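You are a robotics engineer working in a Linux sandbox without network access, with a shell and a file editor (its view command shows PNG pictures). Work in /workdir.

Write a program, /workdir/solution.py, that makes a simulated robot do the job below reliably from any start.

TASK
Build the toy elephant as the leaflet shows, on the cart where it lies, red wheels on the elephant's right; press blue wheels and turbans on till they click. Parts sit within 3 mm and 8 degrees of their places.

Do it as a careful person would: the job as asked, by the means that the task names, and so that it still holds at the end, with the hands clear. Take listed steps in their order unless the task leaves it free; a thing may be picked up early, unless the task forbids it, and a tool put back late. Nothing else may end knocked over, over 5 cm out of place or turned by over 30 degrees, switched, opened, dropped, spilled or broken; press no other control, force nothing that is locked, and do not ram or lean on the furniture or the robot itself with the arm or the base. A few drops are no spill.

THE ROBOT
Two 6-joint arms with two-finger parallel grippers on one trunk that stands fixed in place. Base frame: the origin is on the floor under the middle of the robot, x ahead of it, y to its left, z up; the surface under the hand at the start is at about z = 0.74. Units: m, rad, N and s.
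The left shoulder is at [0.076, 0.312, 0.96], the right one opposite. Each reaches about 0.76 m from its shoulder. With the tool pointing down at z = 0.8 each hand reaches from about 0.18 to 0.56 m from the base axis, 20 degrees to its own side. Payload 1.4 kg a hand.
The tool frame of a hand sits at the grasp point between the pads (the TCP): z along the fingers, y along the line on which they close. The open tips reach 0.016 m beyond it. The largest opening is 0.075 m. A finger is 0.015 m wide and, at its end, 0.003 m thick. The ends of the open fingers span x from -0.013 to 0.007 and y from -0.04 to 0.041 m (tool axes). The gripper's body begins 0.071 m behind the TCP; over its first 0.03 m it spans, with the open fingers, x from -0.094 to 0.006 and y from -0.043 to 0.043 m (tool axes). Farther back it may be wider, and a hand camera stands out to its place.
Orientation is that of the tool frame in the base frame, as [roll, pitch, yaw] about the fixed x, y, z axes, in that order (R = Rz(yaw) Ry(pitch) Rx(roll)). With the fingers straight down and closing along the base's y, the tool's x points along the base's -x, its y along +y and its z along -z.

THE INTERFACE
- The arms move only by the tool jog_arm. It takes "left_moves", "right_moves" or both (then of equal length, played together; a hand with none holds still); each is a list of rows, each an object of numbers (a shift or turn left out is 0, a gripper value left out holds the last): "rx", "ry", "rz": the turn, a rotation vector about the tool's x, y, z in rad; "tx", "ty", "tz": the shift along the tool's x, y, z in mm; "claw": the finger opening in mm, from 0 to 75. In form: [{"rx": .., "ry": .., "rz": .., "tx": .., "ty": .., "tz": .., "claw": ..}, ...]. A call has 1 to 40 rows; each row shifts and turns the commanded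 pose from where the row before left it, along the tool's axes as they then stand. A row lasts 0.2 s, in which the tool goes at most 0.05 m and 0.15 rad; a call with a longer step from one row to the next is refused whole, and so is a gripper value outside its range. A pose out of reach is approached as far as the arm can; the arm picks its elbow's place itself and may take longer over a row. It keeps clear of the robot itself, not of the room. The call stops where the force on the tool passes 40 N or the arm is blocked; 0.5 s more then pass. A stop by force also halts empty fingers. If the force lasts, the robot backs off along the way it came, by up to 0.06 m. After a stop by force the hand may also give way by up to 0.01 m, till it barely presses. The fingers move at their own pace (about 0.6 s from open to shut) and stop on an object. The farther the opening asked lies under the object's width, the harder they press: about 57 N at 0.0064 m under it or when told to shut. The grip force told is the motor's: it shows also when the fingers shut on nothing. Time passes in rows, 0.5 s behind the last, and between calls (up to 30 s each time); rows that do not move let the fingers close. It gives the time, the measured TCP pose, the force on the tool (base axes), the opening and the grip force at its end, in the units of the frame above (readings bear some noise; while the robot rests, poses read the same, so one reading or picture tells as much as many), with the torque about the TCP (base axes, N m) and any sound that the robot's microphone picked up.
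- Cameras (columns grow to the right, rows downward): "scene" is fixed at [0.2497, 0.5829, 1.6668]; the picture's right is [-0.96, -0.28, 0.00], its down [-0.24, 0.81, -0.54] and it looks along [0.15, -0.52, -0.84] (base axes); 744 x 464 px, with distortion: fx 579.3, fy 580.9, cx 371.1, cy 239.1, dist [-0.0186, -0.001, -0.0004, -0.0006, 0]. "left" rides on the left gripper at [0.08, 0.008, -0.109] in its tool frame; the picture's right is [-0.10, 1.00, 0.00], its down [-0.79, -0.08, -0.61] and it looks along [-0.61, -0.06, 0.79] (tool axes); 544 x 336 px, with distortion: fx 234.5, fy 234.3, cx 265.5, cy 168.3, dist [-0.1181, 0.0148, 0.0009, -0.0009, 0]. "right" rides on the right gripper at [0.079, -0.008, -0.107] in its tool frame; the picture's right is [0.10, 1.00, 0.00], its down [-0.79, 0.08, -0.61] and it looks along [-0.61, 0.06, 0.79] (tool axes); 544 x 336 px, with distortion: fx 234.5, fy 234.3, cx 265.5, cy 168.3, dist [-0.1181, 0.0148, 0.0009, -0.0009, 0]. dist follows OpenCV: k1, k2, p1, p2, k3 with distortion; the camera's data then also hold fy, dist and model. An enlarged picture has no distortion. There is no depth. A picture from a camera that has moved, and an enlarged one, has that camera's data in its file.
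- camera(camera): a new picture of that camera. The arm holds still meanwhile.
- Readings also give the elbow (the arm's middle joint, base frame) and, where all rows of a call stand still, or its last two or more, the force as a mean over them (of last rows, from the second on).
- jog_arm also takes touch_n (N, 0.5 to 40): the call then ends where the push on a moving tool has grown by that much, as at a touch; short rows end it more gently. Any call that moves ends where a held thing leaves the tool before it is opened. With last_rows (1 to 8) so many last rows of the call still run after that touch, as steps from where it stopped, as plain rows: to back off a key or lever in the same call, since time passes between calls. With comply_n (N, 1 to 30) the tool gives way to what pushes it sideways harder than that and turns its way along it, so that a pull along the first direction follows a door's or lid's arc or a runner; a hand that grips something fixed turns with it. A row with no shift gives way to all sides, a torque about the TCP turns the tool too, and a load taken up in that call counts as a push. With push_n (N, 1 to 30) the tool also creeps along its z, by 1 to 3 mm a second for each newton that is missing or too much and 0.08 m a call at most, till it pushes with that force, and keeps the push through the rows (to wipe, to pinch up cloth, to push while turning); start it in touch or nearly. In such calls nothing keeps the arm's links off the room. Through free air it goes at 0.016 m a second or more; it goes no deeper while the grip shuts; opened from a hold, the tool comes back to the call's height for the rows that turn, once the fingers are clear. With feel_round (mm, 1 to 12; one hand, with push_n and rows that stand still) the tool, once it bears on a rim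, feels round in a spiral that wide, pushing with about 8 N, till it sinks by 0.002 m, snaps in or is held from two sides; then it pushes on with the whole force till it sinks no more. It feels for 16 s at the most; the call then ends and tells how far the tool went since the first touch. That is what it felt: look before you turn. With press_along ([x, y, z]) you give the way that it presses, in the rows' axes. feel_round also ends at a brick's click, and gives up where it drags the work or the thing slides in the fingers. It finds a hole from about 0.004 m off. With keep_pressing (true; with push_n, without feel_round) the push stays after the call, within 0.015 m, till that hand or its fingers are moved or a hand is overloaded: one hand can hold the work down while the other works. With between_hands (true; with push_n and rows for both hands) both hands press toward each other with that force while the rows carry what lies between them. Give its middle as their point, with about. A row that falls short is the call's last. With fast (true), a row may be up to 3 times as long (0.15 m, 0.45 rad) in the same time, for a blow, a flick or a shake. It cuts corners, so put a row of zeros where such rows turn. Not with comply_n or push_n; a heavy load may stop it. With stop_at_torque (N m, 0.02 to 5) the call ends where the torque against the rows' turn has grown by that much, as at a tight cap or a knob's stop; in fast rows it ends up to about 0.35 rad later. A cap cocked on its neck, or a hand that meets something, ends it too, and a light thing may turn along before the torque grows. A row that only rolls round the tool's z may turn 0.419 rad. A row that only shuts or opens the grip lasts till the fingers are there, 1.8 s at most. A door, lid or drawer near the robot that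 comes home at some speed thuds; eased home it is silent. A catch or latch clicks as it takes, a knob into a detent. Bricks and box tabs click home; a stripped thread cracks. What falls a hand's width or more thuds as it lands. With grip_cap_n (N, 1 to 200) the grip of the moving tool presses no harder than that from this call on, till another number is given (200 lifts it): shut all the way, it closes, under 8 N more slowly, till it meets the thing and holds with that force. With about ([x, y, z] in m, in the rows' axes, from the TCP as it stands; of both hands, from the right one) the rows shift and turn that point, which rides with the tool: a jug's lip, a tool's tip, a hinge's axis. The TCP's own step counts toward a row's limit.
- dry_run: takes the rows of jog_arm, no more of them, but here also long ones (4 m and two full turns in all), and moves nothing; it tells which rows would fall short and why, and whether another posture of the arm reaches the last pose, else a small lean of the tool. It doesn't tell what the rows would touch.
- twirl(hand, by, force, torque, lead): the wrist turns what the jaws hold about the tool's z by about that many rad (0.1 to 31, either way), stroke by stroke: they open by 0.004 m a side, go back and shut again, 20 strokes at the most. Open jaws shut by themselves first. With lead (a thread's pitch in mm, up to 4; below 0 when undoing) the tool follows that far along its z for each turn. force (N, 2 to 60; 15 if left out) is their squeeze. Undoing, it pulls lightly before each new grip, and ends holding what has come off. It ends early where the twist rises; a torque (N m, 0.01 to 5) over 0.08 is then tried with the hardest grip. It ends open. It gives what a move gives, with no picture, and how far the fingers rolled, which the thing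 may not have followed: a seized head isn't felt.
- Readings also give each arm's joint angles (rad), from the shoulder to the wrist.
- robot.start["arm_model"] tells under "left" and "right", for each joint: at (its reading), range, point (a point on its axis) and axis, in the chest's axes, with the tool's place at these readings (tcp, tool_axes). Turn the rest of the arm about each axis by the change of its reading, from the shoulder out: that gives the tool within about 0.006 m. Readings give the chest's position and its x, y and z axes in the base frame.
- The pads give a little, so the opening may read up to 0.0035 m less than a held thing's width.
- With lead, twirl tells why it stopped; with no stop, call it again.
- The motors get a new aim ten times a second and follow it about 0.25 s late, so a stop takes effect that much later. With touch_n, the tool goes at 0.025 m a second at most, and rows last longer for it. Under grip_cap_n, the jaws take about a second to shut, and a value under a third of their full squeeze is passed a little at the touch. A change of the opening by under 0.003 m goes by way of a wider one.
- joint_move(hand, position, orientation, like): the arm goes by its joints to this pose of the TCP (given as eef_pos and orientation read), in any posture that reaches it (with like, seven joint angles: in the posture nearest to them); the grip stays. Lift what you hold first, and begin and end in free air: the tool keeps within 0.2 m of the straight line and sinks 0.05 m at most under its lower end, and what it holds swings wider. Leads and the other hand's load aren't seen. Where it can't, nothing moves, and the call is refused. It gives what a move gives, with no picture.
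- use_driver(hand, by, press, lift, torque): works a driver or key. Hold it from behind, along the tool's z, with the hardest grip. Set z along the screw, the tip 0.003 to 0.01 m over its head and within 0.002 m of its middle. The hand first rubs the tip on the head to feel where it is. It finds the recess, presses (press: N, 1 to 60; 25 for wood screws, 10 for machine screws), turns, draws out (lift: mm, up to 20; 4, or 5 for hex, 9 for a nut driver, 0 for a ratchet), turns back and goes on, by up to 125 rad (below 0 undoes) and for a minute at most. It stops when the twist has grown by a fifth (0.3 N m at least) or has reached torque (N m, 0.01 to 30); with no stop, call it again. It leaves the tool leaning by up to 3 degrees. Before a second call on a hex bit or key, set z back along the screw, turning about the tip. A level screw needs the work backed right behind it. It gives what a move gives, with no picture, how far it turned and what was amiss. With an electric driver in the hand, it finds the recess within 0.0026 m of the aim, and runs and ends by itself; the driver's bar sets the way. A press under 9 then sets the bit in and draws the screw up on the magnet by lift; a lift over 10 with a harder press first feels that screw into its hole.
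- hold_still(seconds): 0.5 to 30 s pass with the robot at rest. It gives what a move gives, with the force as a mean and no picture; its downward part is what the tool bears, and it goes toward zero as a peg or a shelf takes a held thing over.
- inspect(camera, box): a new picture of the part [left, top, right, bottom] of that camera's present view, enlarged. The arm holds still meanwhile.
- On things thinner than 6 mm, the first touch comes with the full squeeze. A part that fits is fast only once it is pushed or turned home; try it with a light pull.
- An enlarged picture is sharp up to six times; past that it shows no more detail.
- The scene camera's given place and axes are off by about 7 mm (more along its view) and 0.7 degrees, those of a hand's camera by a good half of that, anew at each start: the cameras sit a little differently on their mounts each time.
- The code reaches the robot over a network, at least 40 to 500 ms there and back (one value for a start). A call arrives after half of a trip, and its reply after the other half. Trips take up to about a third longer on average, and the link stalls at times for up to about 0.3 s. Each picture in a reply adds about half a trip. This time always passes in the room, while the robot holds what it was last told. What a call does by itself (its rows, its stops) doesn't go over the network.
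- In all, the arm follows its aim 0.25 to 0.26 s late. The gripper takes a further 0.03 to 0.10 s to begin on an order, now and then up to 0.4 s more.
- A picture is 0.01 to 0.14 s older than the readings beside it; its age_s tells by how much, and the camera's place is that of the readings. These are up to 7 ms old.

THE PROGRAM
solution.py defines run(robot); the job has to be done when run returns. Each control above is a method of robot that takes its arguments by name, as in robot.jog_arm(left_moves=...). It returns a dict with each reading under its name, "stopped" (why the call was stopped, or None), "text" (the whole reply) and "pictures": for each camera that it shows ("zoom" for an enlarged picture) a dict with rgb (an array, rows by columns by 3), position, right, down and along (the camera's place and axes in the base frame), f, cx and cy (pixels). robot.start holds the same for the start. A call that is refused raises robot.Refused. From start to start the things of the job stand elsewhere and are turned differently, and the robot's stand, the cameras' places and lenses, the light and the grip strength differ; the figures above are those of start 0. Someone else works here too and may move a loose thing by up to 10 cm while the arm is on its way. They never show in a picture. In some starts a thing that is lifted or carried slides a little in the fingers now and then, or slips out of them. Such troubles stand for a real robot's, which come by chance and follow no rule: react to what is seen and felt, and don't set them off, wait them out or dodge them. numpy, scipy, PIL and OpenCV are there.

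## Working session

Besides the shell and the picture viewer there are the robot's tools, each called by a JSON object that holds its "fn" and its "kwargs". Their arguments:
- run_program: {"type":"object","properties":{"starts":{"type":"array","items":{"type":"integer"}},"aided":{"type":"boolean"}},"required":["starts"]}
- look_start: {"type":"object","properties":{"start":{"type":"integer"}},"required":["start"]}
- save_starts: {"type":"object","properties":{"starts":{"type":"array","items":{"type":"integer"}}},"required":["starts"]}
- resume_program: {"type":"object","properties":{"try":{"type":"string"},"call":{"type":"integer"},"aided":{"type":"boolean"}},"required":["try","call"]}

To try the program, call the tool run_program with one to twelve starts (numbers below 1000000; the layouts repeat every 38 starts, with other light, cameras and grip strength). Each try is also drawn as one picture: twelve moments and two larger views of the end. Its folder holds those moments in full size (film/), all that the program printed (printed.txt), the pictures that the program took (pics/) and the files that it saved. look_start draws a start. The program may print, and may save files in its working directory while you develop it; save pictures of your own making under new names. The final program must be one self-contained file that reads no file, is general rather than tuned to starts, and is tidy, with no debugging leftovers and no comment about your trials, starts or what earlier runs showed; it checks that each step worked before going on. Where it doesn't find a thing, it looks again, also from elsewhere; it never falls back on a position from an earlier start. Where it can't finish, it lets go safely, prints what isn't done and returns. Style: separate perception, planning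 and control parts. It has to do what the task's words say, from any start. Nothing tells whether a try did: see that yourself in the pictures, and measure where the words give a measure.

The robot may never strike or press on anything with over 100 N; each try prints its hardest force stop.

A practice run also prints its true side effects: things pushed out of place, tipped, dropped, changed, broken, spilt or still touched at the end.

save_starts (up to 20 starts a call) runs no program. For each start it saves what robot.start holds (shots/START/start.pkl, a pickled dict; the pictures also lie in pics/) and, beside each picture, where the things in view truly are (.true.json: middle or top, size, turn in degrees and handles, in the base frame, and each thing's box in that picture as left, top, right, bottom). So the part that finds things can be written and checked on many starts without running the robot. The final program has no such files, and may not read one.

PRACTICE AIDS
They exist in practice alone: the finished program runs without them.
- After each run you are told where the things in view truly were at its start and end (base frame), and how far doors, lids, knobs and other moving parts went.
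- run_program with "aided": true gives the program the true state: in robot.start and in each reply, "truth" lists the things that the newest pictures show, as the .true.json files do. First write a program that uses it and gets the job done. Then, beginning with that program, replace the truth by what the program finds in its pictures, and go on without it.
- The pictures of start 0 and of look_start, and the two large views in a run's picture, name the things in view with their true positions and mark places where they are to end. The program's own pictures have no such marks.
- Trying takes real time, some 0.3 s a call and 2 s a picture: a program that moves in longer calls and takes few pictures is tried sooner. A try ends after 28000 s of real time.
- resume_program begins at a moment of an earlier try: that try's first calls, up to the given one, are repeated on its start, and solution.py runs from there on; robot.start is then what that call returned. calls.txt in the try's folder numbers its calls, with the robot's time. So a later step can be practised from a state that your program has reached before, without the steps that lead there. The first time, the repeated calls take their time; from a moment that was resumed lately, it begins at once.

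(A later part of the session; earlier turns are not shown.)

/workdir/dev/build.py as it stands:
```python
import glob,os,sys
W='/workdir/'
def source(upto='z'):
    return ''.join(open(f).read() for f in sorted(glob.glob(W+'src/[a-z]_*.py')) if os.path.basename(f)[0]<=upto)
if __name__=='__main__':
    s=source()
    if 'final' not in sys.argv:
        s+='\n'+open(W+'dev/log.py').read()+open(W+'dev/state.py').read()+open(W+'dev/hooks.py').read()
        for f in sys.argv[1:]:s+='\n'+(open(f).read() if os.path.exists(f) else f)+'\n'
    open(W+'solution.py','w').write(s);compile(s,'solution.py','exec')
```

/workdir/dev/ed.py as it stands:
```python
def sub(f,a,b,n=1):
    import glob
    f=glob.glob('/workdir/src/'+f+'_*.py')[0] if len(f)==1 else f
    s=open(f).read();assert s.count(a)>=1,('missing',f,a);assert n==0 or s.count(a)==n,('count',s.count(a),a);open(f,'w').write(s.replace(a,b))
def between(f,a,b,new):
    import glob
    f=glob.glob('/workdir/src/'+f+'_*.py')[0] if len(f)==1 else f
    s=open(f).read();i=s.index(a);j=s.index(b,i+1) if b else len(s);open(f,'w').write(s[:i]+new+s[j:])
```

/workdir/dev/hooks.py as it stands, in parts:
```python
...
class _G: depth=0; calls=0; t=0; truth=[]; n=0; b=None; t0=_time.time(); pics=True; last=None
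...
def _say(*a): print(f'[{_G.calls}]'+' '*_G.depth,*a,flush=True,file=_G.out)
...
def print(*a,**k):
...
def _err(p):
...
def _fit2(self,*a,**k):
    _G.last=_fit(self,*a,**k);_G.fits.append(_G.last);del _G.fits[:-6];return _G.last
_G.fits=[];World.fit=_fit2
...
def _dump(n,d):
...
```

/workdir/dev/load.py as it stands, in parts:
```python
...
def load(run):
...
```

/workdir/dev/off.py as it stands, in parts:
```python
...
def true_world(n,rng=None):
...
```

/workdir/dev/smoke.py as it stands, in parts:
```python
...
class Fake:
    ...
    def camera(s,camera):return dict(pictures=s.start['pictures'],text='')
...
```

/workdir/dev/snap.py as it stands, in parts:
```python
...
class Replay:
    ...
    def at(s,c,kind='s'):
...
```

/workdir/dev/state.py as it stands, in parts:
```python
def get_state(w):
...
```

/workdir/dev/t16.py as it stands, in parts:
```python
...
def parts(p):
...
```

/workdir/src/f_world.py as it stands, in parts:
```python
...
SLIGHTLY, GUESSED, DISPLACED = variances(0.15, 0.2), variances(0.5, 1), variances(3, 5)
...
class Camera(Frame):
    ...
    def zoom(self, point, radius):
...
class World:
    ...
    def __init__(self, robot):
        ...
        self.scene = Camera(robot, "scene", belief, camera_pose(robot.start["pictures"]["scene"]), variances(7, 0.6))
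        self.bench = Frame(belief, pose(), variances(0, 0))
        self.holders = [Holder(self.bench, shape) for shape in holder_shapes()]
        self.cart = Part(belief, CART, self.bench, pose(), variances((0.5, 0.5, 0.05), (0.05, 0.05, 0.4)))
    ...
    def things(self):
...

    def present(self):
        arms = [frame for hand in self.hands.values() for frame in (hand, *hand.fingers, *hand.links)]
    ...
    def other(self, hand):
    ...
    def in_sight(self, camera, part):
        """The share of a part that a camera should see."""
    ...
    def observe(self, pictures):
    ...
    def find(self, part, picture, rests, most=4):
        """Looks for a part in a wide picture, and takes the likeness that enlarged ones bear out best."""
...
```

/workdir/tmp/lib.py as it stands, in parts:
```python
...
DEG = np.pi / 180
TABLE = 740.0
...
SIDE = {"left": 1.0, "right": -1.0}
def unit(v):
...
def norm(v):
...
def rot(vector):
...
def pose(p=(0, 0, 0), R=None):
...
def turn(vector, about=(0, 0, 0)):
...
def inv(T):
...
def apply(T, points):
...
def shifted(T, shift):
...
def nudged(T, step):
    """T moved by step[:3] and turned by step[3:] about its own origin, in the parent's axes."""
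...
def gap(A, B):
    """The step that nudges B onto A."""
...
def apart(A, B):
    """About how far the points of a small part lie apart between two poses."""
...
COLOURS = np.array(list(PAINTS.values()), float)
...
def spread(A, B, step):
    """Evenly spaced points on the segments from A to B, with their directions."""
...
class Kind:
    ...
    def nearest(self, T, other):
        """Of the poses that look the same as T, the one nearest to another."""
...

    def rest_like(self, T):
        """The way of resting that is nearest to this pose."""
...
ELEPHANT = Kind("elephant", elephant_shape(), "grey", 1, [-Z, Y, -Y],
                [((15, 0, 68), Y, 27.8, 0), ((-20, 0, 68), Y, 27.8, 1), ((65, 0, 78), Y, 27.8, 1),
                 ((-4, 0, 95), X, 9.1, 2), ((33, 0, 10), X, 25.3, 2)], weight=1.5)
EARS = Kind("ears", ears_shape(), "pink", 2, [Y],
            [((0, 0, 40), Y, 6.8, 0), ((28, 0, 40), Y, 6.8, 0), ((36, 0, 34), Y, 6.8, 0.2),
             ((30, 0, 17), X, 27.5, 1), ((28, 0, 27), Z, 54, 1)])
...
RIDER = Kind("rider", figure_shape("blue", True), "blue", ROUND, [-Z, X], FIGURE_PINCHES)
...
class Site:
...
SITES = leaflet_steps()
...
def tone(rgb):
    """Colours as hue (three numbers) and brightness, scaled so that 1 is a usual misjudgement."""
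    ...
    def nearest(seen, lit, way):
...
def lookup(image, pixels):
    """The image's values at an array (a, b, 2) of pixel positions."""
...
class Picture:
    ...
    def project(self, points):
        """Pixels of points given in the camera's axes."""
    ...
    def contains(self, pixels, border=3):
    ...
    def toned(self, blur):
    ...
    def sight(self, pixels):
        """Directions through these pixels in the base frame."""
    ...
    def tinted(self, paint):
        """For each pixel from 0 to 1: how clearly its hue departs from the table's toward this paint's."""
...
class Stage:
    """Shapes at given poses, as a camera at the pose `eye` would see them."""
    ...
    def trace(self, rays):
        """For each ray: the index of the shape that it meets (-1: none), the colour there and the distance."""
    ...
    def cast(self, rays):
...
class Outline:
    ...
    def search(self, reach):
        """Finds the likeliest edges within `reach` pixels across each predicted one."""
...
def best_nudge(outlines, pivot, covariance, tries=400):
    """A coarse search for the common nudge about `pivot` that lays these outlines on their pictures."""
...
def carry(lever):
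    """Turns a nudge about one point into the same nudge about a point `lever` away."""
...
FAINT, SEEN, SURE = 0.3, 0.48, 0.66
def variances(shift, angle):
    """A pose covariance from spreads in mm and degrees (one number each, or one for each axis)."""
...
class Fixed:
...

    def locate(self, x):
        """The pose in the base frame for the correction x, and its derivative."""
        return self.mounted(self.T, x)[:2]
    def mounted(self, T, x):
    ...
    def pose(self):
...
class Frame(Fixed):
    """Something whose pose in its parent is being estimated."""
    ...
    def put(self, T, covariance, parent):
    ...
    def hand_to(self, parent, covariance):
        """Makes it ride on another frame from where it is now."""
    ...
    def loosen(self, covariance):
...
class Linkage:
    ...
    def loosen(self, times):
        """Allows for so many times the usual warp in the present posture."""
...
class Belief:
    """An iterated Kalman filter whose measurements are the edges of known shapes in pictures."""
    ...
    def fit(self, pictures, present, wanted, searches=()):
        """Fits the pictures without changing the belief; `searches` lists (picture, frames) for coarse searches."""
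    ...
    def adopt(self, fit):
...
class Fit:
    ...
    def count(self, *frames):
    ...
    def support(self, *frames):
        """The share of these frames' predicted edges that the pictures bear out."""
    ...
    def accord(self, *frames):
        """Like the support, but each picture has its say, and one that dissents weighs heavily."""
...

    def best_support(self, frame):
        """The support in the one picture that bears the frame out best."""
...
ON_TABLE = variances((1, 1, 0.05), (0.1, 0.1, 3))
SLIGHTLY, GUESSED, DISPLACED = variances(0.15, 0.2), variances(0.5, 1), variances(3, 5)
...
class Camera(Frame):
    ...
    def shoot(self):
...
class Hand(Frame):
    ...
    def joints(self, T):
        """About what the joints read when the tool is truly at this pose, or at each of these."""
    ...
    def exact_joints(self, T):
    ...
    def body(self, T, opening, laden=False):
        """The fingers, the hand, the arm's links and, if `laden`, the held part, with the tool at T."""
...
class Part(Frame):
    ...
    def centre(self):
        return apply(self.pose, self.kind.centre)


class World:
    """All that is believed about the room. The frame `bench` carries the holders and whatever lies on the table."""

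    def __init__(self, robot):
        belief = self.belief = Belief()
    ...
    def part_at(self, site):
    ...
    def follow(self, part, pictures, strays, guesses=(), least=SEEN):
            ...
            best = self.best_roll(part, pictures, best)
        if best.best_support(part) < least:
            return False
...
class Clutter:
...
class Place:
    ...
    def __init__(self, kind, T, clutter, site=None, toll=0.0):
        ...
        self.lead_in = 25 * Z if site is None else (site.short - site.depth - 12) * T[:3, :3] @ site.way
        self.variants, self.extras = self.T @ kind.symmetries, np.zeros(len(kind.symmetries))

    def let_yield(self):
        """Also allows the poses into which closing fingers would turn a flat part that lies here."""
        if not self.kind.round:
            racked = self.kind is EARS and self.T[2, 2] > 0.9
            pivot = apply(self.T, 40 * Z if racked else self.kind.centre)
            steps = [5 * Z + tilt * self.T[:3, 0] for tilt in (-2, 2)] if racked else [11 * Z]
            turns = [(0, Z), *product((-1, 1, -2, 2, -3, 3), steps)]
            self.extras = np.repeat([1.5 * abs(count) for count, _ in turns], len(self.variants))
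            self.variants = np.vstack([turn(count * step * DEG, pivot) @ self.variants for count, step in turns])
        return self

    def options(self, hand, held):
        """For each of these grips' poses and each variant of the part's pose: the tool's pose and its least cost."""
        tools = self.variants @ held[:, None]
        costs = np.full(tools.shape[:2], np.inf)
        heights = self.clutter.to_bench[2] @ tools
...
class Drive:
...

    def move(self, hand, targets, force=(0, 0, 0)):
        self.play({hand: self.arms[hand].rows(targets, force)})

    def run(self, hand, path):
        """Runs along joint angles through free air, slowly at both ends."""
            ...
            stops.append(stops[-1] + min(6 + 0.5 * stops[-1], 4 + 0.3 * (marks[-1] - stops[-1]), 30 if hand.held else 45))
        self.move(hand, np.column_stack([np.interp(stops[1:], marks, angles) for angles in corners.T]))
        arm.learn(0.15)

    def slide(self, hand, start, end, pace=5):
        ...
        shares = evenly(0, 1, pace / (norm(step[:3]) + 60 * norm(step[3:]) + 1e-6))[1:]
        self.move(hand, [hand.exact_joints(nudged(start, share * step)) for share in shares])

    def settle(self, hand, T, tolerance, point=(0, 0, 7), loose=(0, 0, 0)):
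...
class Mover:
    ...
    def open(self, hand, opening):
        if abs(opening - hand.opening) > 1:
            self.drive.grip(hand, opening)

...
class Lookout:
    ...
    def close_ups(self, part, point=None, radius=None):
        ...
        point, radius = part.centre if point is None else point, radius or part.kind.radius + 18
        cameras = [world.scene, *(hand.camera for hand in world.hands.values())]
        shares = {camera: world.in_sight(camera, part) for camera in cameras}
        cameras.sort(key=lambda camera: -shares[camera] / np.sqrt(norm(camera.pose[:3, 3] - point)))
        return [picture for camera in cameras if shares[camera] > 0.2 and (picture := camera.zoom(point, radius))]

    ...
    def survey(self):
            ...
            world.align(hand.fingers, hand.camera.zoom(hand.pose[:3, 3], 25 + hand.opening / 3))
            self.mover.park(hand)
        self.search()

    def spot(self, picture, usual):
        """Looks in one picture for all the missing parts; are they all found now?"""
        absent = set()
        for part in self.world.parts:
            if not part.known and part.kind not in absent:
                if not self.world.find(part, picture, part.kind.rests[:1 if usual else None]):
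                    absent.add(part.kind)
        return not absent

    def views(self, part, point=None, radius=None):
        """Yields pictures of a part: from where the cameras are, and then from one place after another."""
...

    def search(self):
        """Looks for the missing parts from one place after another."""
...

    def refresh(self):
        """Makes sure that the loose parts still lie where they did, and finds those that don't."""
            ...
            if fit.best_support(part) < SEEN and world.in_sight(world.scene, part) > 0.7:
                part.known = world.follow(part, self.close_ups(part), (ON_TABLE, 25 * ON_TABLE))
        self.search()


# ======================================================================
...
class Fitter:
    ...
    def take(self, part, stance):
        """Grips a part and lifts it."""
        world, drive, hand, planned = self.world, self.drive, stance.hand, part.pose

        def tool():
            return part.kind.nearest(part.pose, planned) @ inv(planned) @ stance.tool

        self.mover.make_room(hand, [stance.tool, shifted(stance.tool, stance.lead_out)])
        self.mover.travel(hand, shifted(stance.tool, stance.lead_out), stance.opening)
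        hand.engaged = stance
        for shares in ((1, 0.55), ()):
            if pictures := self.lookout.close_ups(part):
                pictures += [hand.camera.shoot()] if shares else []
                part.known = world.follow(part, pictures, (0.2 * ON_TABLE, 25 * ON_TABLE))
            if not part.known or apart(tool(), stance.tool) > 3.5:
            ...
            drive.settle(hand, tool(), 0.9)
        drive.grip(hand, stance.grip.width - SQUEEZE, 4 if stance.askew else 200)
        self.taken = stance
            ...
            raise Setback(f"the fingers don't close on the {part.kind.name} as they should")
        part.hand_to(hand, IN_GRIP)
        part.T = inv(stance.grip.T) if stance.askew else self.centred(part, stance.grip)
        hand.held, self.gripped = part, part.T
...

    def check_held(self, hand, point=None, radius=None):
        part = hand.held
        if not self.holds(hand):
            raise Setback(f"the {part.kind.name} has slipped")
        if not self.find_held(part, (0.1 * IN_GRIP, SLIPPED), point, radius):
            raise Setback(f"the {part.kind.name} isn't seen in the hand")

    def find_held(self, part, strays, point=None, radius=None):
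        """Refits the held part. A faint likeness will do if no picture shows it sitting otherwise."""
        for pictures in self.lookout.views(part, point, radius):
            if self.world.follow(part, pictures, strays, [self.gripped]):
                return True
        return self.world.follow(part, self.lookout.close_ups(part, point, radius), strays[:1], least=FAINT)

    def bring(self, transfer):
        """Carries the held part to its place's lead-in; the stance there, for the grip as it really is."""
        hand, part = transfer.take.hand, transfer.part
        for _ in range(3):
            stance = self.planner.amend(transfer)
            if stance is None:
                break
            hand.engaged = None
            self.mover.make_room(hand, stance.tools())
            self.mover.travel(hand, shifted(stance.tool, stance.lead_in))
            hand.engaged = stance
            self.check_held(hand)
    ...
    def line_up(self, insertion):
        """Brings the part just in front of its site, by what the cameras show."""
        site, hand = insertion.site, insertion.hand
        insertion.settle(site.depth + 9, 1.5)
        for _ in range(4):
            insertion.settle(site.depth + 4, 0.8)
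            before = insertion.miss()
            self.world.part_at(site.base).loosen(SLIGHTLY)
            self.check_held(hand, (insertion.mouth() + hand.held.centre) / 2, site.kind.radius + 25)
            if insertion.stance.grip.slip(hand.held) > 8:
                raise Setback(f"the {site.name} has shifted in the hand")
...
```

```bash
cd /workdir && cp tmp/src_029/* src/ && cat > tmp/e.py <<'E'
from ed import *
sub('e','''    def locate(self, x):
        T, J, axes = self.mounted(nudged''','''    def spread(self, point):
        """How far a point of it may be from where it is believed to be in the parent."""
        J = carry(self.T[:3, :3] @ point)[:3]
        return np.sqrt(max(np.trace(J @ self.belief.P[self.slots, self.slots] @ J.T), 0))

    def locate(self, x):
        T, J, axes = self.mounted(nudged''')
sub('f','''        return apply(self.pose, self.kind.centre)

''','''        return apply(self.pose, self.kind.centre)

    @property
    def doubt(self):
        return max(self.spread(self.kind.centre + end * self.kind.radius * Z) for end in (-0.7, 0.7))

''')
sub('f','if best.best_support(part) < least:','if best.best_support(part) < least or best.support(part) < 0.55 * least:')
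E
PYTHONPATH=dev python tmp/e.py && cd dev && cat > t59.py <<'E'
import re,glob,sys
from snap import *
_a=Belief.adopt;A=[]
def a2(s,f):A.append(f);_a(s,f)
Belief.adopt=a2
out=[]
for run in sorted(glob.glob('/workdir/runs/029*'))[int(sys.argv[1])::2]:
    r=Replay(run.split('/')[-1]);site=None
    for l in open(run+'/trace.txt'):
        if m:=re.search(r'insert <.*> ([a-z ]+?)( <.*)?$',l):site=next(s for s in SITES if s.name==m[1])
        if 'ADVANCE' in l or '##' in l:site=None
        m=re.match(r'\[(\d+)\]\s+follow -> (\w+) True.*inhand',l)
        if not m:continue
        p,pics,st=r.at(int(m[1]));A.clear();ok=r.w.follow(p,pics,st,r.d['guesses'])
        if not ok:continue
        b=r.w.part_at(site.base) if site else None
        out.append((run[23:],int(m[1]),m[2],p.doubt,len(pics),b and (A[0].support(b),A[0].count(b),A[0].best_support(b))))
pickle.dump(out,open(f'../tmp/o{sys.argv[1]}.pkl','wb'))
E
(python t59.py 0 > ../tmp/a.txt 2>&1 & python t59.py 1 > ../tmp/b.txt 2>&1; wait); cat ../tmp/a.txt ../tmp/b.txt | tail -5; python - <<'E'
import pickle,numpy as np
np.set_printoptions(precision=2,suppress=True)
O=sum((pickle.load(open(f'../tmp/o{i}.pkl','rb')) for i in (0,1)),[])
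for k in sorted({o[2] for o in O}):
    d=[o[3] for o in O if o[2]==k and not o[5]];e=[o[3] for o in O if o[2]==k and o[5]];b=np.array([o[5] for o in O if o[2]==k and o[5]])
    print(k,len(d),np.percentile(d,(50,90,100)),'ins',np.percentile(e,(50,90,100)),'base',np.percentile(b[:,0],(0,5,50)),np.percentile(b[:,1],(0,5,50)))
print([(o[0],o[1],o[2],round(o[5][0],2),o[5][1]) for o in O if o[5] and o[5][0]<.45 and o[5][1]>0])
E
```

```text
axle 48 [0.51 0.55 0.75] ins [0.53 0.57 0.68] base [0.65 0.7  0.76] [126.  173.5 252. ]
ears 24 [0.56 2.28 3.8 ] ins [0.47 0.55 0.72] base [0.06 0.2  0.81] [208.  212.4 385. ]
elephant 33 [0.46 0.59 0.7 ] ins [0.42 0.44 0.5 ] base [0.69 0.7  0.76] [100. 122. 262.]
guard 47 [0.49 0.65 1.32] ins [0.36 0.45 0.5 ] base [0.54 0.56 0.65] [135. 160. 253.]
parasol 37 [0.41 0.47 0.49] ins [0.35 0.39 0.41] base [0.66 0.69 0.76] [125.  126.6 222. ]
rider 46 [0.51 0.64 0.77] ins [0.38 0.43 0.44] base [0.66 0.69 0.75] [207. 242. 359.]
saddle 24 [0.38 0.41 0.42] ins [0.34 0.36 0.36] base [0.74 0.74 0.79] [188.   188.95 337.5 ]
seat 26 [0.39 0.44 0.5 ] ins [0.34 0.36 0.37] base [0.63 0.65 0.75] [119.   135.15 291.  ]
turban 44 [0.42 0.51 0.58] ins [0.35 0.38 0.39] base [0.59 0.64 0.78] [ 61.    93.05 174.5 ]
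wheel 48 [0.43 0.5  2.43] ins [0.43 0.45 0.46] base [0.   0.   0.83] [ 0.   0.  15.5]
[('14', 438, 'ears', 0.08, 224), ('14', 444, 'ears', 0.06, 208)]
```

```bash
cd /workdir && grep -H "## " runs/*/trace.txt | grep -v "is built" | sed -E 's/runs\///; s/\/trace.txt//; s/## Setback at the//; s/; the commanded.*//; s/stopped in row [0-9]+//' | cut -c1-130
```

```text
025_start0:[689]  parasol: the parasol isn't seen in the hand
025_start13:[266]  front blue wheel:  (right hand): the arm was blocked (hand on something outside)
025_start13:[276]  front blue wheel: the hand doesn't get to its pose
025_start13:[283]  front blue wheel: the hand doesn't get to its pose
025_start13:[290]  front blue wheel: the hand doesn't get to its pose
025_start13:[319] ## Stopped, since the hand doesn't get to its pose. Not done: front blue wheel, rear blue wheel, elephant, ears,
025_start16:[666]  parasol: it doesn't sit in its place
025_start16:[816]  front guard: the guard isn't seen in the hand
025_start19:[318]  front blue wheel: the hand doesn't get to its pose
025_start19:[411]  front axle: no way to do it was found
025_start19:[434]  front axle: the axle isn't where it was
025_start19:[476]  front axle: no way to do it was found
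025_start19:[493]  front axle: the axle isn't where it was
025_start19:[498] ## Stopped, since the axle isn't where it was. Not done: front axle, rear axle, front blue wheel, rear blue whee
025_start2:[447]  rear rider: the hand doesn't get to its pose
025_start2:[757]  front guard: the guard sits badly in the hand
025_start2:[833]  front guard: the guard isn't seen in the hand
025_start5:[197]  rear blue wheel: the hand doesn't get to its pose
025_start5:[249]  rear blue wheel: the turban isn't where it was
025_start5:[604]  front turban: no way to do it was found
025_start5:[639]  front turban: no way to do it was found
025_start5:[673]  front turban: no way to do it was found
025_start5:[703]  front turban: no way to do it was found
025_start5:[705] ## Stopped, since no way to do it was found. Not done: front turban, parasol, rear guard, front guard.
025_start8:[668]  front guard: the guard isn't seen in the hand
025_start8:[751]  front guard: the guard isn't seen in the hand
025_start9:[350]  saddle: no way to do it was found
025_start9:[363]  saddle: no way to do it was found
025_start9:[379]  saddle: no way to do it was found
025_start9:[391]  saddle: no way to do it was found
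025_start9:[392] ## Stopped, since no way to do it was found. Not done: saddle, seat, rear rider, front rider, rear turban, front 
026_start14:[393]  ears: the ears is stuck
026_start14:[411]  ears: the ears isn't where it was
026_start14:[438]  ears: the ears isn't where it was
026_start14:[474]  ears: no way to do it was found
026_start14:[475] ## Stopped, since no way to do it was found. Not done: ears, saddle, seat, rear rider, front rider, rear turban,
026_start15:[597]  rear turban: the turban isn't where it was
026_start18:[422]  saddle: the saddle isn't where it was
026_start3:[648]  parasol: the hand doesn't get to its pose
026_start43:[95]  rear axle: the hand doesn't get to its pose
026_start43:[684]  parasol:  (right hand): the held thing left the tool
026_start43:[765]  parasol: it doesn't sit in its place
026_start47:[153]  front blue wheel:  (left hand): the held thing left the tool
026_start51:[354]  ears: the ears isn't where it was
026_start57:[553]  saddle: the hand doesn't get to its pose
026_start57:[612]  saddle: the hand doesn't get to its pose
026_start57:[668]  saddle: the hand doesn't get to its pose
026_start57:[725]  saddle: the hand doesn't get to its pose
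026_start57:[744] ## Stopped, since the hand doesn't get to its pose. Not done: saddle, seat, rear rider, front rider, rear turban
026_start6:[544]  front turban: the turban isn't where it was
026_start6:[762]  front guard: the front guard doesn't go home
029_start14:[286]  elephant:  (left hand): the held thing left the tool
029_start14:[361]  ears:  (right hand): the held thing left the tool
029_start14:[391]  ears:  (right hand): the held thing left the tool
029_start14:[474]  ears: it doesn't sit in its place
029_start14:[549]  elephant: no way to do it was found
029_start14:[583]  elephant: the elephant isn't where it was
029_start14:[640]  elephant: the elephant isn't where it was
029_start14:[644] ## Stopped, since the elephant isn't where it was. Not done: elephant, ears, saddle, seat, rear rider, front rid
029_start40:[85]  rear axle:  (left hand): the held thing left the tool
029_start42:[818]  parasol: it doesn't sit in its place
029_start55:[373]  saddle: the saddle isn't where it was
029_start81:[110]  rear axle: the hand doesn't get to its pose
029_start89:[94]  rear axle:  (left hand): the held thing left the tool
029_start89:[233]  rear blue wheel: the wheel sits badly in the hand
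029_start89:[291]  rear blue wheel: the parasol has slipped
029_start89:[339]  rear blue wheel: the wheel isn't where it was
029_start89:[370]  rear blue wheel: the wheel isn't where it was
029_start89:[374] ## Stopped, since the wheel isn't where it was. Not done: rear blue wheel, elephant, ears, saddle, seat, rear ri
```

```bash
cd /workdir && cat > tmp/e.py <<'E'
from ed import *
# 1 never reopen on a held part
sub('i','''        if abs(opening - hand.opening) > 1:
            self.drive.grip''','''        if abs(opening - hand.opening) > 1 and not hand.held:
            self.drive.grip''')
sub('h','''    def move(self, hand, targets, force=(0, 0, 0)):
        self.play({hand: self.arms[hand].rows(targets, force)})

''','')
sub('h','''        self.move(hand, np.column_stack([np.interp(stops[1:], marks, angles) for angles in corners.T]))
''','''        targets = np.column_stack([np.interp(stops[1:], marks, angles) for angles in corners.T])
        self.play({hand: arm.rows(targets) + [{}]})
''')
sub('h','''        self.move(hand, [hand.exact_joints(nudged(start, share * step)) for share in shares])
''','''        self.play({hand: self.arms[hand].rows([hand.exact_joints(nudged(start, share * step)) for share in shares])})
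''')
# 2 take
between('j','        for shares in ((1, 0.55), ()):','        drive.grip(hand, stance.grip.width - SQUEEZE, 4','''        part.known = world.follow(part, self.lookout.close_ups(part) + [hand.camera.shoot()], strays)
        for share in (1, 0.55):
            drive.settle(hand, shifted(tool(), share * stance.lead_out), 1.2, loose=unit(stance.lead_out))
        drive.settle(hand, tool(), 0.9)
        world.follow(part, self.lookout.close_ups(part), strays)
        drive.settle(hand, tool(), 0.9)
''')
sub('j','''        def tool():
            return part.kind.nearest(part.pose, planned) @ inv(planned) @ stance.tool
''','''        def tool():
            T = part.kind.nearest(part.pose, planned) @ inv(planned) @ stance.tool
            if not part.known or apart(T, stance.tool) > 3.5:
                raise Setback(f"the {part.kind.name} isn't where it was")
            return T
''')
sub('j','''stance.hand, part.pose

''','''stance.hand, part.pose
        strays = (0.2 * ON_TABLE, 25 * ON_TABLE)

''')
sub('j','''        part.hand_to(hand, IN_GRIP)
''','''        part.hand_to(hand, SLIPPED if stance.askew else IN_GRIP)
''')
between('j','    def check_held(','    def bring(','''    def check_held(self, hand, point=None, radius=None):
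        """Makes sure how the part sits in the hand; the pictures that show it."""
        part = hand.held
        if not self.holds(hand):
            raise Setback(f"the {part.kind.name} has slipped")
        pictures = self.find_held(part, (0.1 * IN_GRIP, SLIPPED), point, radius)
        if not pictures:
            raise Setback(f"the {part.kind.name} isn't seen in the hand")
        return pictures

    def find_held(self, part, strays, point=None, radius=None):
        """Refits the held part, from a second side too if in doubt; the pictures that show it, if any do.

        A faint likeness will do if no picture shows it sitting otherwise.
        """
        shown = []
        for pictures in self.lookout.views(part, point, radius):
            if self.world.follow(part, pictures, strays, [self.gripped]):
                if shown or part.doubt < 1:
                    return pictures
                shown = pictures
        pictures = self.lookout.close_ups(part, point, radius)
        return pictures if self.world.follow(part, pictures, strays[:1], least=FAINT) else []

''')
sub('j','''        site, hand = insertion.site, insertion.hand
        insertion.settle(site.depth + 9, 1.5)
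''','''        world, site, hand = self.world, insertion.site, insertion.hand
        base = world.part_at(site.base)
        insertion.settle(site.depth + 9, 1.5)
''')
sub('j','''            self.world.part_at(site.base).loosen(SLIGHTLY)
            self.check_held(hand, (insertion.mouth() + hand.held.centre) / 2, site.kind.radius + 25)
''','''            base.loosen(SLIGHTLY)
            pictures = self.check_held(hand, (insertion.mouth() + hand.held.centre) / 2, site.kind.radius + 25)
            if world.fit(pictures).refutes(base):
                raise Setback(f"the {base.kind.name} isn't where it was")
''')
sub('e','''    def best_support(self, frame):''','''    def refutes(self, frame):
        return self.count(frame) > 40 and self.support(frame) < 0.25

    def best_support(self, frame):''')
sub('f','if best.best_support(part) < least or best.support(part) < 0.55 * least:','if best.best_support(part) < least or best.refutes(part):')
# 3 yield about the pinch
sub('g','''        self.variants, self.extras = self.T @ kind.symmetries, np.zeros(len(kind.symmetries))
''','''        self.variants, self.turns, self.extras = self.T @ kind.symmetries, np.eye(3), np.zeros(len(kind.symmetries))
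''')
between('g','    def let_yield(self):','    def options(','''    def let_yield(self):
        """Also allows grips that are turned about the pinch, since a flat part would turn to suit them."""
        if not self.kind.round:
            racked = self.kind is EARS and self.T[2, 2] > 0.9
            steps = [4 * Z + tilt * self.T[:3, 0] for tilt in (-3, 3)] if racked else [11 * Z]
            turns = [(0, Z), *product((-1, 1, -2, 2, -3, 3, -4, 4)[:8 if racked else 6], steps)]
            self.extras = np.repeat([1.5 * abs(count) for count, _ in turns], len(self.variants))
            self.turns = np.repeat([rot(count * step * DEG) for count, step in turns], len(self.variants), 0)
            self.variants = np.tile(self.variants, (len(turns), 1, 1))
        return self

''')
sub('g','''        tools = self.variants @ held[:, None]
        costs''','''        pinches = self.variants @ held[:, None] @ pose(7 * Z)
        pinches[..., :3, :3] = self.turns @ pinches[..., :3, :3]
        tools = pinches @ pose(-7 * Z)
        costs''')
E
PYTHONPATH=dev python tmp/e.py && grep -n "\.move(" src/* dev/hooks.py dev/smoke.py; cat > dev/t50.py <<'E'
from off import *
w=true_world(14)
for p in w.parts:
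    if w.lies_loose(p):p.known=False
e=[p for p in w.parts if p.kind is EARS][0];h=w.hands['right'];pl=Planner(w)
for bx,by in product((490,525,540,555),(-20,80,180)):
    w.bench.T=pose((bx,by,740));t0=time.time();t=pl.transfer(e,SITES[5])
    if t is None:print(bx,by,None);continue
    s=t.take;print(bx,by,s.hand.name,f'{t.cost:.1f} skew {np.arccos(abs(s.tool[0,1]))/DEG:.0f} elbow {s.hand.joints(s.tool)[2]/DEG:.0f} z',s.tool[:3,2],'pinch',apply(inv(e.pose)@s.tool,7*Z),t.place.site and 'direct',f'{time.time()-t0:.0f}s')
E
cd dev; python t50.py
```

```text
490 -20 right 3.0 skew 5 elbow 52 z [ 0.08  0.64 -0.76] pinch [28. -0. 40.] direct 0s
490 80 right 3.0 skew 5 elbow 57 z [ 0.09  0.76 -0.64] pinch [ 0. -0. 40.] direct 0s
490 180 right 3.1 skew 0 elbow 44 z [ 0.    0.87 -0.5 ] pinch [-28.  -0.  40.] direct 0s
525 -20 right 5.4 skew 10 elbow 47 z [ 0.17  0.75 -0.63] pinch [28.  0. 40.] direct 0s
525 80 right 5.1 skew 10 elbow 56 z [ 0.17  0.85 -0.49] pinch [-0. -0. 40.] direct 0s
525 180 right 5.4 skew 10 elbow 53 z [ 0.17  0.85 -0.49] pinch [-28.  -0.  40.] direct 0s
540 -20 right 6.3 skew 15 elbow 53 z [ 0.26  0.74 -0.62] pinch [28. -0. 40.] direct 0s
540 80 right 6.0 skew 10 elbow 45 z [ 0.17  0.85 -0.49] pinch [-0. -0. 40.] direct 0s
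540 180 right 7.2 skew 15 elbow 56 z [ 0.26  0.84 -0.48] pinch [-28.  -0.  40.] direct 0s
555 -20 right 7.7 skew 15 elbow 47 z [ 0.26  0.84 -0.48] pinch [24.97 -0.   41.75] direct 0s
555 80 right 6.9 skew 15 elbow 51 z [ 0.26  0.84 -0.48] pinch [ 0. -0. 40.] direct 0s
555 180 left 9.2 skew 20 elbow 46 z [ 0.34 -0.82 -0.46] pinch [-24.97   0.    41.75] direct 0s
```

```bash
cd /workdir && cat > tmp/e.py <<'E'
from ed import *
sub('j','''        part.known = world.follow(part, self.lookout.close_ups(part) + [hand.camera.shoot()], strays)
''','''        if pictures := self.lookout.close_ups(part):
            part.known = world.follow(part, pictures + [hand.camera.shoot()], strays)
''')
E
PYTHONPATH=dev python tmp/e.py; sed -n 1,94p src/a_geometry.py; sed -n 1,30p src/b_solids.py; cat dev/build.py; cat dev/smoke.py | head -60
```

```text
"""Builds the toy elephant on its cart with two arms.

Perception lays the edges of the kit's known shapes on the pictures and keeps one belief about the cameras, the
arms' errors and the parts. Planning picks grips, regrasps and paths that are in reach and clear. Control moves
the soft arms by that belief, and the builder checks each step of the leaflet before it takes the next.
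"""
from collections import Counter
from contextlib import suppress
from functools import cache, cached_property, reduce
from itertools import islice, pairwise, product

import cv2
import numpy as np
from scipy.sparse.csgraph import dijkstra
from scipy.spatial import ConvexHull, cKDTree
from scipy.spatial.transform import Rotation

# ======================================================================
# Geometry and kinematics (lengths in mm, angles in rad)
# ======================================================================

X, Y, Z = np.eye(3)
DEG = np.pi / 180
TABLE = 740.0
HANDS = ("left", "right")
SIDE = {"left": 1.0, "right": -1.0}


def unit(v):
    v = np.asarray(v, float)
    return v / np.maximum(np.linalg.norm(v, axis=-1, keepdims=True), 1e-12)


def norm(v):
    return float(np.linalg.norm(v))


def wrap(angle):
    return (angle + np.pi) % (2 * np.pi) - np.pi


def rot(vector):
    return cv2.Rodrigues(np.asarray(vector, float))[0]


def rotvec(R):
    return Rotation.from_matrix(R).as_rotvec()


def pose(p=(0, 0, 0), R=None):
    T = np.eye(4)
    T[:3, 3] = p
    if R is not None:
        T[:3, :3] = R
    return T


def turn(vector, about=(0, 0, 0)):
    R = rot(vector)
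    return pose(about - R @ np.asarray(about, float), R)


def inv(T):
    return pose(-T[:3, :3].T @ T[:3, 3], T[:3, :3].T)


def apply(T, points):
    return np.asarray(points, float) @ T[:3, :3].T + T[:3, 3]


def shifted(T, shift):
    return pose(shift) @ T


def nudged(T, step):
    """T moved by step[:3] and turned by step[3:] about its own origin, in the parent's axes."""
    return pose(T[:3, 3] + step[:3], rot(step[3:]) @ T[:3, :3])


def gap(A, B):
    """The step that nudges B onto A."""
    return np.r_[A[:3, 3] - B[:3, 3], rotvec(A[:3, :3] @ B[:3, :3].T)]


def apart(A, B):
    """About how far the points of a small part lie apart between two poses."""
    return norm(gap(A, B) * np.repeat([1, 30], 3))


def tool_axes(along, camera_side):
    """Tool orientation with the fingers pointing `along` and the camera toward `camera_side`."""
    z = unit(along)
    x = unit(camera_side - z * (z @ camera_side))
    return np.column_stack([x, np.cross(z, x), z])


# ======================================================================
# Solids: ray casting, edges and surface points
# ======================================================================

PAINTS = {
    "table": (110, 105, 96), "pine": (250, 220, 175), "beech": (250, 220, 160), "brown": (160, 115, 70),
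    "red": (215, 35, 30), "blue": (35, 80, 175), "yellow": (240, 195, 35), "orange": (240, 110, 35),
    "pink": (240, 135, 170), "green": (30, 115, 55), "grey": (170, 180, 190), "white": (240, 232, 215),
    "black": (48, 48, 50), "paper": (255, 250, 240),
}
PAINT = {name: i for i, name in enumerate(PAINTS)}
COLOURS = np.array(list(PAINTS.values()), float)
CREASE = np.cos(32 * DEG)


def evenly(first, last, step):
    return np.linspace(first, last, int(np.ceil(abs(last - first) / step)) + 1)


def spread(A, B, step):
    """Evenly spaced points on the segments from A to B, with their directions."""
    length = np.linalg.norm(B - A, axis=1)
    ends = np.cumsum(length)
    if not len(ends) or ends[-1] < 1e-6:
        return np.zeros((0, 3)), np.zeros((0, 3))
    count = int(ends[-1] / step) + 1
    at = (np.arange(count) + 0.487) * ends[-1] / count
    i = np.searchsorted(ends, at)
import glob,os,sys
W='/workdir/'
def source(upto='z'):
    return ''.join(open(f).read() for f in sorted(glob.glob(W+'src/[a-z]_*.py')) if os.path.basename(f)[0]<=upto)
if __name__=='__main__':
    s=source()
    if 'final' not in sys.argv:
        s+='\n'+open(W+'dev/log.py').read()+open(W+'dev/state.py').read()+open(W+'dev/hooks.py').read()
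        for f in sys.argv[1:]:s+='\n'+(open(f).read() if os.path.exists(f) else f)+'\n'
    open(W+'solution.py','w').write(s);compile(s,'solution.py','exec')
"""python smoke.py START [fail-prob] : runs solution.py on a perfect fake robot with stubbed vision (catches exceptions)"""
import os;os.environ['OPENBLAS_NUM_THREADS']='1'
import sys,pickle,glob,json,numpy as np,time
n=int(sys.argv[1]);PF=float(sys.argv[2]) if len(sys.argv)>2 else 0;rng=np.random.default_rng(n)
os.makedirs(f'/workdir/tmp/smoke{n}',exist_ok=True);os.chdir(f'/workdir/tmp/smoke{n}')
exec(compile(open('/workdir/solution.py').read(),'/workdir/solution.py','exec'),globals())
if '_G' in globals():_G.pics=False;_dump=lambda *a:None
src=open('/workdir/dev/off.py').read();exec(src[src.index('def truths'):src.index('def overlay')])
class Fake:
    class Refused(Exception):pass
    def __init__(s):
        s.start=pickle.load(open(f'/workdir/shots/{n}/start.pkl','rb'));s.start.setdefault('text','');s.T={h:tool_reading(s.start,h) for h in HANDS};s.w={h:75 for h in HANDS};s.t=0
    def camera(s,camera):return dict(pictures=s.start['pictures'],text='')
    def inspect(s,camera,box):return dict(pictures={'zoom':s.start['pictures'][camera]},text='')
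    def jog_arm(s,**k):
        r=dict(s.start,text='',stopped=None,heard='snap' if sys._getframe(3).f_code.co_name=='push' or sys._getframe(2).f_code.co_name=='push' else None)
        for h in HANDS:
            for row in k.get(h+'_moves',()):
                t,a=[row.get(c,0) for c in('tx','ty','tz')],[row.get(c,0) for c in('rx','ry','rz')];assert norm(t)<=50 and norm(a)<=.15
                s.T[h]=s.T[h]@pose(t,rot(a));s.t+=.2
                if 'claw' in row:s.w[h]=row['claw']+(6 if any(sys._getframe(i).f_code.co_name=='take' for i in(3,4,5,6)) else 0)
            r.update({h+'_eef_pos':s.T[h][:3,3]/1e3,h+'_orientation':Rotation.from_matrix(s.T[h][:3,:3]).as_euler('xyz'),h+'_gripper_width':s.w[h]/1e3,'t':s.t})
        if rng.random()<PF:r['stopped']='fake stop'
        return r
def _stub(self,pictures,present,wanted,searches=()):
    views=self.predict(pictures[:2],present,[f for f in searches[-1][1]] or [f for f in wanted if isinstance(f,Part)],np.zeros(len(self.P)))
    for _,o,_ in views:o.support=.9
    return Fit(np.zeros(len(self.P)),self.P.copy(),views)
Belief.fit=_stub;Arm.STIFFNESS=Arm.STIFFNESS*100;Arm.FRICTION=Arm.FRICTION*0;Arm.LOAD_FRICTION=0
def _survey(s):
    w=s.world;tr=truths(n);e=[t for t in tr if 'ears' in t['name']][0]['centre'];C=np.array([e[0]*1e3-100,e[1]*1e3+187,740]);w.bench.T=pose(C);w.leaflet.T=pickle.load(open('/workdir/dev/leaflets.pkl','rb'))[n%38]
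    for p in w.parts:
        if p.known:continue
        t=[t for t in tr if t['name'].endswith(p.kind.name)][0];tr.remove(t);c=np.array(t['centre'])*1e3-C
        p.T=pose((*c[:2],0),rz(rng.uniform(0,7) if p.kind is PARASOL else t['yaw']*DEG))@p.kind.rests[0][0];p.known=True
    for h in w.hands.values():s.mover.drive.run(h,[h.joints(s.planner.rest_pose(h))])
Lookout.survey=_survey
t0=time.time();run(Fake());sys.stdout.write(f'{time.time()-t0:.0f}s\n')
```

```bash
cd /workdir && cat >> src/f_world.py <<'E'

    def unexplained(self, picture, kind):
        """Which pixels show a kind's paint where another colour of the table or the kit is due."""
        stage, hues = self.stage(picture), picture.toned(0.7)[..., :3]
        mask = np.any([picture.tinted(paint) for paint in kind.paints], 0)
        owners, due = stage.cast(picture.sight(np.argwhere(mask)[:, ::-1]))
        usual, *sought = (np.linalg.norm(hues[mask] - tone(np.minimum(colour * picture.gain, 255))[..., :3], axis=1)
                          for colour in (due, *0.8 * COLOURS[kind.paints]))
        mask[mask] = (owners < len(self.things())) & (np.min(sought, 0) + 0.2 < usual)
        return mask

    def sightings(self, kind, point):
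        """Yields the spots in the air round a point where two cameras or more see a kind's paint unexplained."""
        grid = point + np.moveaxis(np.mgrid[-180:181:6, -150:151:6, 3:230:6], 0, -1).reshape(61, -1, 3)
        votes = []
        for picture in [camera.shoot() for camera in self.cameras]:
            eye = picture.mount.pose
            blur = 0.4 * kind.radius * picture.focal[0] / norm(point - eye[:3, 3])
            density = cv2.GaussianBlur(self.unexplained(picture, kind).astype(np.float32), (0, 0), blur)
            pixels = picture.project(apply(inv(eye), grid))
            votes.append(lookup(density, pixels) * picture.contains(pixels))
        least, second, most = np.sort(votes, 0)
        merit = np.sqrt(second * most) * (1 + least)
        while merit.max() > 0.12:
            spot = grid[merit == merit.max()][0]
            merit[np.linalg.norm(grid - spot, axis=2) < kind.radius + 10] = 0
            yield spot

    def find_anyhow(self, part, spot):
        """Looks from all sides for a missing part that lies near a spot in any attitude; is it there?"""
        kind, rated = part.kind, []
        pictures = [picture for camera in self.cameras if (picture := camera.zoom(spot, 1.3 * kind.radius + 20))]
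        near, stray = [(thing.shape, thing.pose) for thing in self.present()], variances(2 + 0.15 * kind.radius, 11)
        for picture in pictures:
            self.stage(picture)
        for R in kind.attitudes():
            T = pose(spot - R @ kind.points.mean(0), R)
            outlines = [outline for picture in pictures for outline in
                        Stage(picture, picture.mount.pose, [(part.shape, T), *near]).outlines([0], 50).values()]
            if len(outlines) > 1:
                step, score = best_nudge(outlines, spot, stray, 120)
                rated.append((score, inv(self.bench.pose) @ shifted(turn(step[3:], spot) @ T, step[:3])))
        fits = []
        part.known = True
        for _, T in sorted(rated, key=lambda item: -item[0])[:8]:
            part.put(T, DISPLACED, self.bench)
            fits.append((self.fit(pictures, [part]), T))
        fit, T = max(fits, key=lambda item: item[0].accord(part), default=(None, None))
        part.known = fit is not None and fit.support(part) > SEEN and fit.count(part) > 60
        if part.known:
            part.T = T
            self.belief.adopt(fit)
        return part.known
E
cat > tmp/e.py <<'E'
from ed import *
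sub('c','''    def rest_like(self, T):''','''    def attitudes(self):
        """Orientations some 35 degrees apart that cover all the ways it can look."""
        kept = np.eye(3)[None]
        for R in Rotation.random(3000, random_state=0).as_matrix():
            if np.einsum("aij,bij->ab", R @ self.symmetries[:, :3, :3], kept).max() < 1 + 2 * np.cos(33 * DEG):
                kept = np.vstack([kept, [R]])
        return kept

    def rest_like(self, T):''')
sub('f','''        self.bench = Frame(belief, pose(), variances(0, 0))
''','''        self.cameras = [self.scene, *(hand.camera for hand in self.hands.values())]
        self.bench = Frame(belief, pose(), variances(0, 0))
''')
sub('i','''        cameras = [world.scene, *(hand.camera for hand in world.hands.values())]
        shares = {camera: world.in_sight(camera, part) for camera in cameras}
        cameras.sort(key=lambda camera: -shares[camera] / np.sqrt(norm(camera.pose[:3, 3] - point)))
''','''        shares = {camera: world.in_sight(camera, part) for camera in world.cameras}
        cameras = sorted(shares, key=lambda camera: -shares[camera] / np.sqrt(norm(camera.pose[:3, 3] - point)))
''')
between('i','    def search(self):','    def refresh(self):','''    def glimpses(self):
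        """Yields wide pictures of the table from one place after another."""
        world = self.world
        yield world.scene.shoot()
        for hand in world.hands.values():
            for x, y in product((-110, 130), (60, 260)):
                self.mover.park(world.other(hand))
                if self.view(hand, apply(world.bench.pose, (x, SIDE[hand.name] * y, 20)), 70, 330, bulk=WIDE):
                    picture = hand.camera.shoot()
                    world.observe([picture])
                    yield picture

    def confirm(self, part):
        """Counts a part that was just found as missing again, unless a closer look bears it out."""
        closer = islice(self.views(part), 1, 3)
        part.known = any(self.world.follow(part, pictures, (SLIGHTLY, DISPLACED), least=SURE) for pictures in closer)

    def hunt(self):
        """Looks with all cameras at once for the missing parts, which may lie on or against something."""
        world = self.world
        for holder in world.holders:
            point = apply(holder.pose, holder.points.mean(0) * (X + Y))
            for hand in world.hands.values() if world.missing() else ():
                self.view(hand, point + 40 * Z, 50, 300, across=Y, bulk=WIDE)
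            for part in world.missing():
                any(world.find_anyhow(part, spot) for spot in islice(world.sightings(part.kind, point), 2))

    def search(self):
        """Looks for the missing parts in their racks, then on the table, and then anywhere."""
        world = self.world
        for hand in world.hands.values():
            self.mover.park(hand)
        for part in world.missing():
            self.recall(part)
        glimpses = self.glimpses()
        while (missing := world.missing()) and (picture := next(glimpses, None)):
            self.spot(picture, usual=False)
            for part in missing:
                if part.known:
                    self.confirm(part)
        self.hunt()

''')
sub('i','''            self.mover.park(hand)
        self.search()
''','''            self.mover.park(hand)
''')
sub('i','''(ON_TABLE, 25 * ON_TABLE))
        self.search()
''','''(ON_TABLE, 25 * ON_TABLE))
        if world.missing():
            self.search()
''')
between('i','    def spot(self','    def views(','''    def spot(self, picture, usual):
        """Looks in one picture for all the missing parts."""
        absent = set()
        for part in self.world.missing():
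            if part.kind not in absent and not self.world.find(part, picture, part.kind.rests[:1 if usual else None]):
                absent.add(part.kind)

''')
sub('f','''    def present(self):''','''    def missing(self):
        return [part for part in self.parts if not part.known]

    def present(self):''')
E
PYTHONPATH=dev python tmp/e.py && cd dev && python - <<'E'
from off import *
for k in (ELEPHANT,EARS,RIDER):t=time.time();print(k.name,len(k.attitudes()),time.time()-t)
E
cat state.py; cat log.py | head -30
```

```text
elephant 216 0.0216217041015625
ears 113 0.020900487899780273
rider 27 0.030055999755859375

def get_state(w):
    M=w.belief.members;S=[]
    for m in M:
        d={k:v for k,v in vars(m).items() if k in('T','errors','q','load','slack','known','opening','approved')}
        for k in('parent','held'):
            if hasattr(m,k):d[k]=None if getattr(m,k) is None else M.index(getattr(m,k))
        if hasattr(m,'site'):d['site']=m.site and m.site.name
        if isinstance(m,Hand):d['fixed']=[f.T for f in m.fingers+m.links]
        S.append(d)
    import copy
    return copy.deepcopy((w.belief.P,S))
def set_state(w,state):
    import copy
    P,S=copy.deepcopy(state);M=w.belief.members
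    for m,d in zip(M,S):
        if len(d.get('errors',()))==24:
            i=m.slots.start+18;d['errors']=np.insert(d['errors'],[18]*6,0);P=np.insert(np.insert(P,[i]*6,0,0),[i]*6,0,1);P[i:i+6,i:i+6]=np.diag(m.SPREAD[18:24]**2)
    w.belief.P=np.pad(P,(0,len(w.belief.P)-len(P)))
    for m,d in zip(M,S):
        for k,v in d.items():
            if k in('parent','held'):v=None if v is None else M[v]
            if k=='site':v=next((s for s in SITES if s.name==v),None)
            if k=='fixed':
                for f,T in zip(m.fingers+m.links,v):f.T=T
            else:setattr(m,k,v)
        m.memo=None
import pickle as _pk
class Logged:
    def __init__(s,robot):
        s._r=robot;s.start=robot.start;s.Refused=robot.Refused
        s._f=open('log.pkl','wb');s._w('start',{},robot.start)
    def _w(s,n,kw,r):
        d=dict(r)
        d['pictures']={k:{a:b for a,b in v.items() if a!='rgb'} for k,v in r.get('pictures',{}).items()}
        _pk.dump((n,kw,d),s._f);s._f.flush()
    def __getattr__(s,n):
        f=getattr(s._r,n)
        def g(**kw):
            r=f(**kw);s._w(n,kw,r);return r
        return g
```

```bash
cd /workdir && cat > dev/stage.py <<'E'
# practice only: lays some parts down on the edge of a rack or of the cart, and forgets them
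_carry=Builder.carry
def _carry2(b,site,backing):
    w,f=b.world,b.fitter
    if not hasattr(b,'rng'):
        b.rng=np.random.default_rng(int(1e4*b.drive.robot.start['left_eef_pos'][0]));b.todo=[SITES[i] for i in b.rng.choice([0,2,4,5,6,7,8,10,12,13],5,replace=False)]
    if site not in b.todo:return _carry(b,site,backing)
    t=b.planner.next_carry(site,backing)
    if t is None or t.part.kind is not site.kind:return _carry(b,site,backing)
    b.todo.remove(site);f.take(t.part,t.take);h,p=t.take.hand,t.part;cl=Clutter(w,[p])
    for _ in range(400):
        o=[*w.holders,w.cart,w.cart][b.rng.integers(6)];s=apply(o.pose,o.points[b.rng.integers(len(o.points))])
        if any(norm((q.centre-s)[:2])<q.kind.radius*.7+p.kind.radius*.8+5 for q in w.parts if q is not p and q.known):continue
        s[2]=TABLE+75+p.kind.radius;T=shifted(turn(b.rng.uniform(-1,1)*Z,p.centre)@h.pose,s-p.centre)
        if max(strain(h,T),strain(h,shifted(T,-60*Z)))<1.5 and cl.gap(h.body(T,h.opening,laden=True),12)>=12:break
    else:
        f.put_back(h);return
    b.mover.make_room(h,[T]);b.mover.travel(h,T);f.abandon(h);w.lose(p);f.taken=None;b.setbacks[site]-=1
    raise Setback('STAGED')
Builder.carry=_carry2
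MOST_SETBACKS=2
E
cat >> dev/hooks.py <<'E'
_fa=World.find_anyhow
def _fa2(w,p,spot):
    _dump(f'h{_G.calls:04d}',dict(world=get_state(w),part=w.belief.members.index(p),spot=spot,truth=_G.truth));_G.fits.clear();c=_G.calls;r=_fa(w,p,spot)
    _say(' anyhow',c,p.kind.name,r,spot,' / '.join(' '.join(f'{o.picture.mount.name[0]}{o.support:.2f}x{len(o.points)}' for o in f.outlines(p)) for f in sorted(_G.fits,key=lambda f:-f.accord(p))[:2]),_err(p) if r else '',f'up{p.pose[2,:3].round(2).tolist()}');return r
World.find_anyhow=_fa2
_sg=World.sightings
def _sg2(w,k,point):
    _dump(f'g{_G.calls:04d}',dict(world=get_state(w),kind=k.name,point=point,truth=_G.truth));_say(' sightings',k.name);return _sg(w,k,point)
World.sightings=_sg2
E
sed -i 's/del _G.fits\[:-6\]/del _G.fits[:-8]/' dev/hooks.py
python dev/build.py 'MOST_SETBACKS=3' && (python dev/smoke.py 14 & python dev/smoke.py 5 0.01; wait) 2>&1 | cut -c1-200 | tail -12; python dev/build.py dev/stage.py && timeout 500 python dev/smoke.py 1 | cut -c1-200 | tail
```

```text
[886] ## The elephant is built.
75s
[250] ## Setback at the front blue wheel: fake stop
[408] ## Setback at the elephant: fake stop
[668] ## Setback at the seat: fake stop
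[892] ## Setback at the rear turban: fake stop
[1017] ## Setback at the rear guard: fake stop
[1153] ## The elephant is built.
120s
[24] ## Setback at the front axle: STAGED
[271] ## Setback at the elephant: STAGED
[402] ## Setback at the saddle: STAGED
[516] ## Setback at the seat: STAGED
[718] ## Setback at the rear turban: STAGED
[1048] ## The elephant is built.
115s
```

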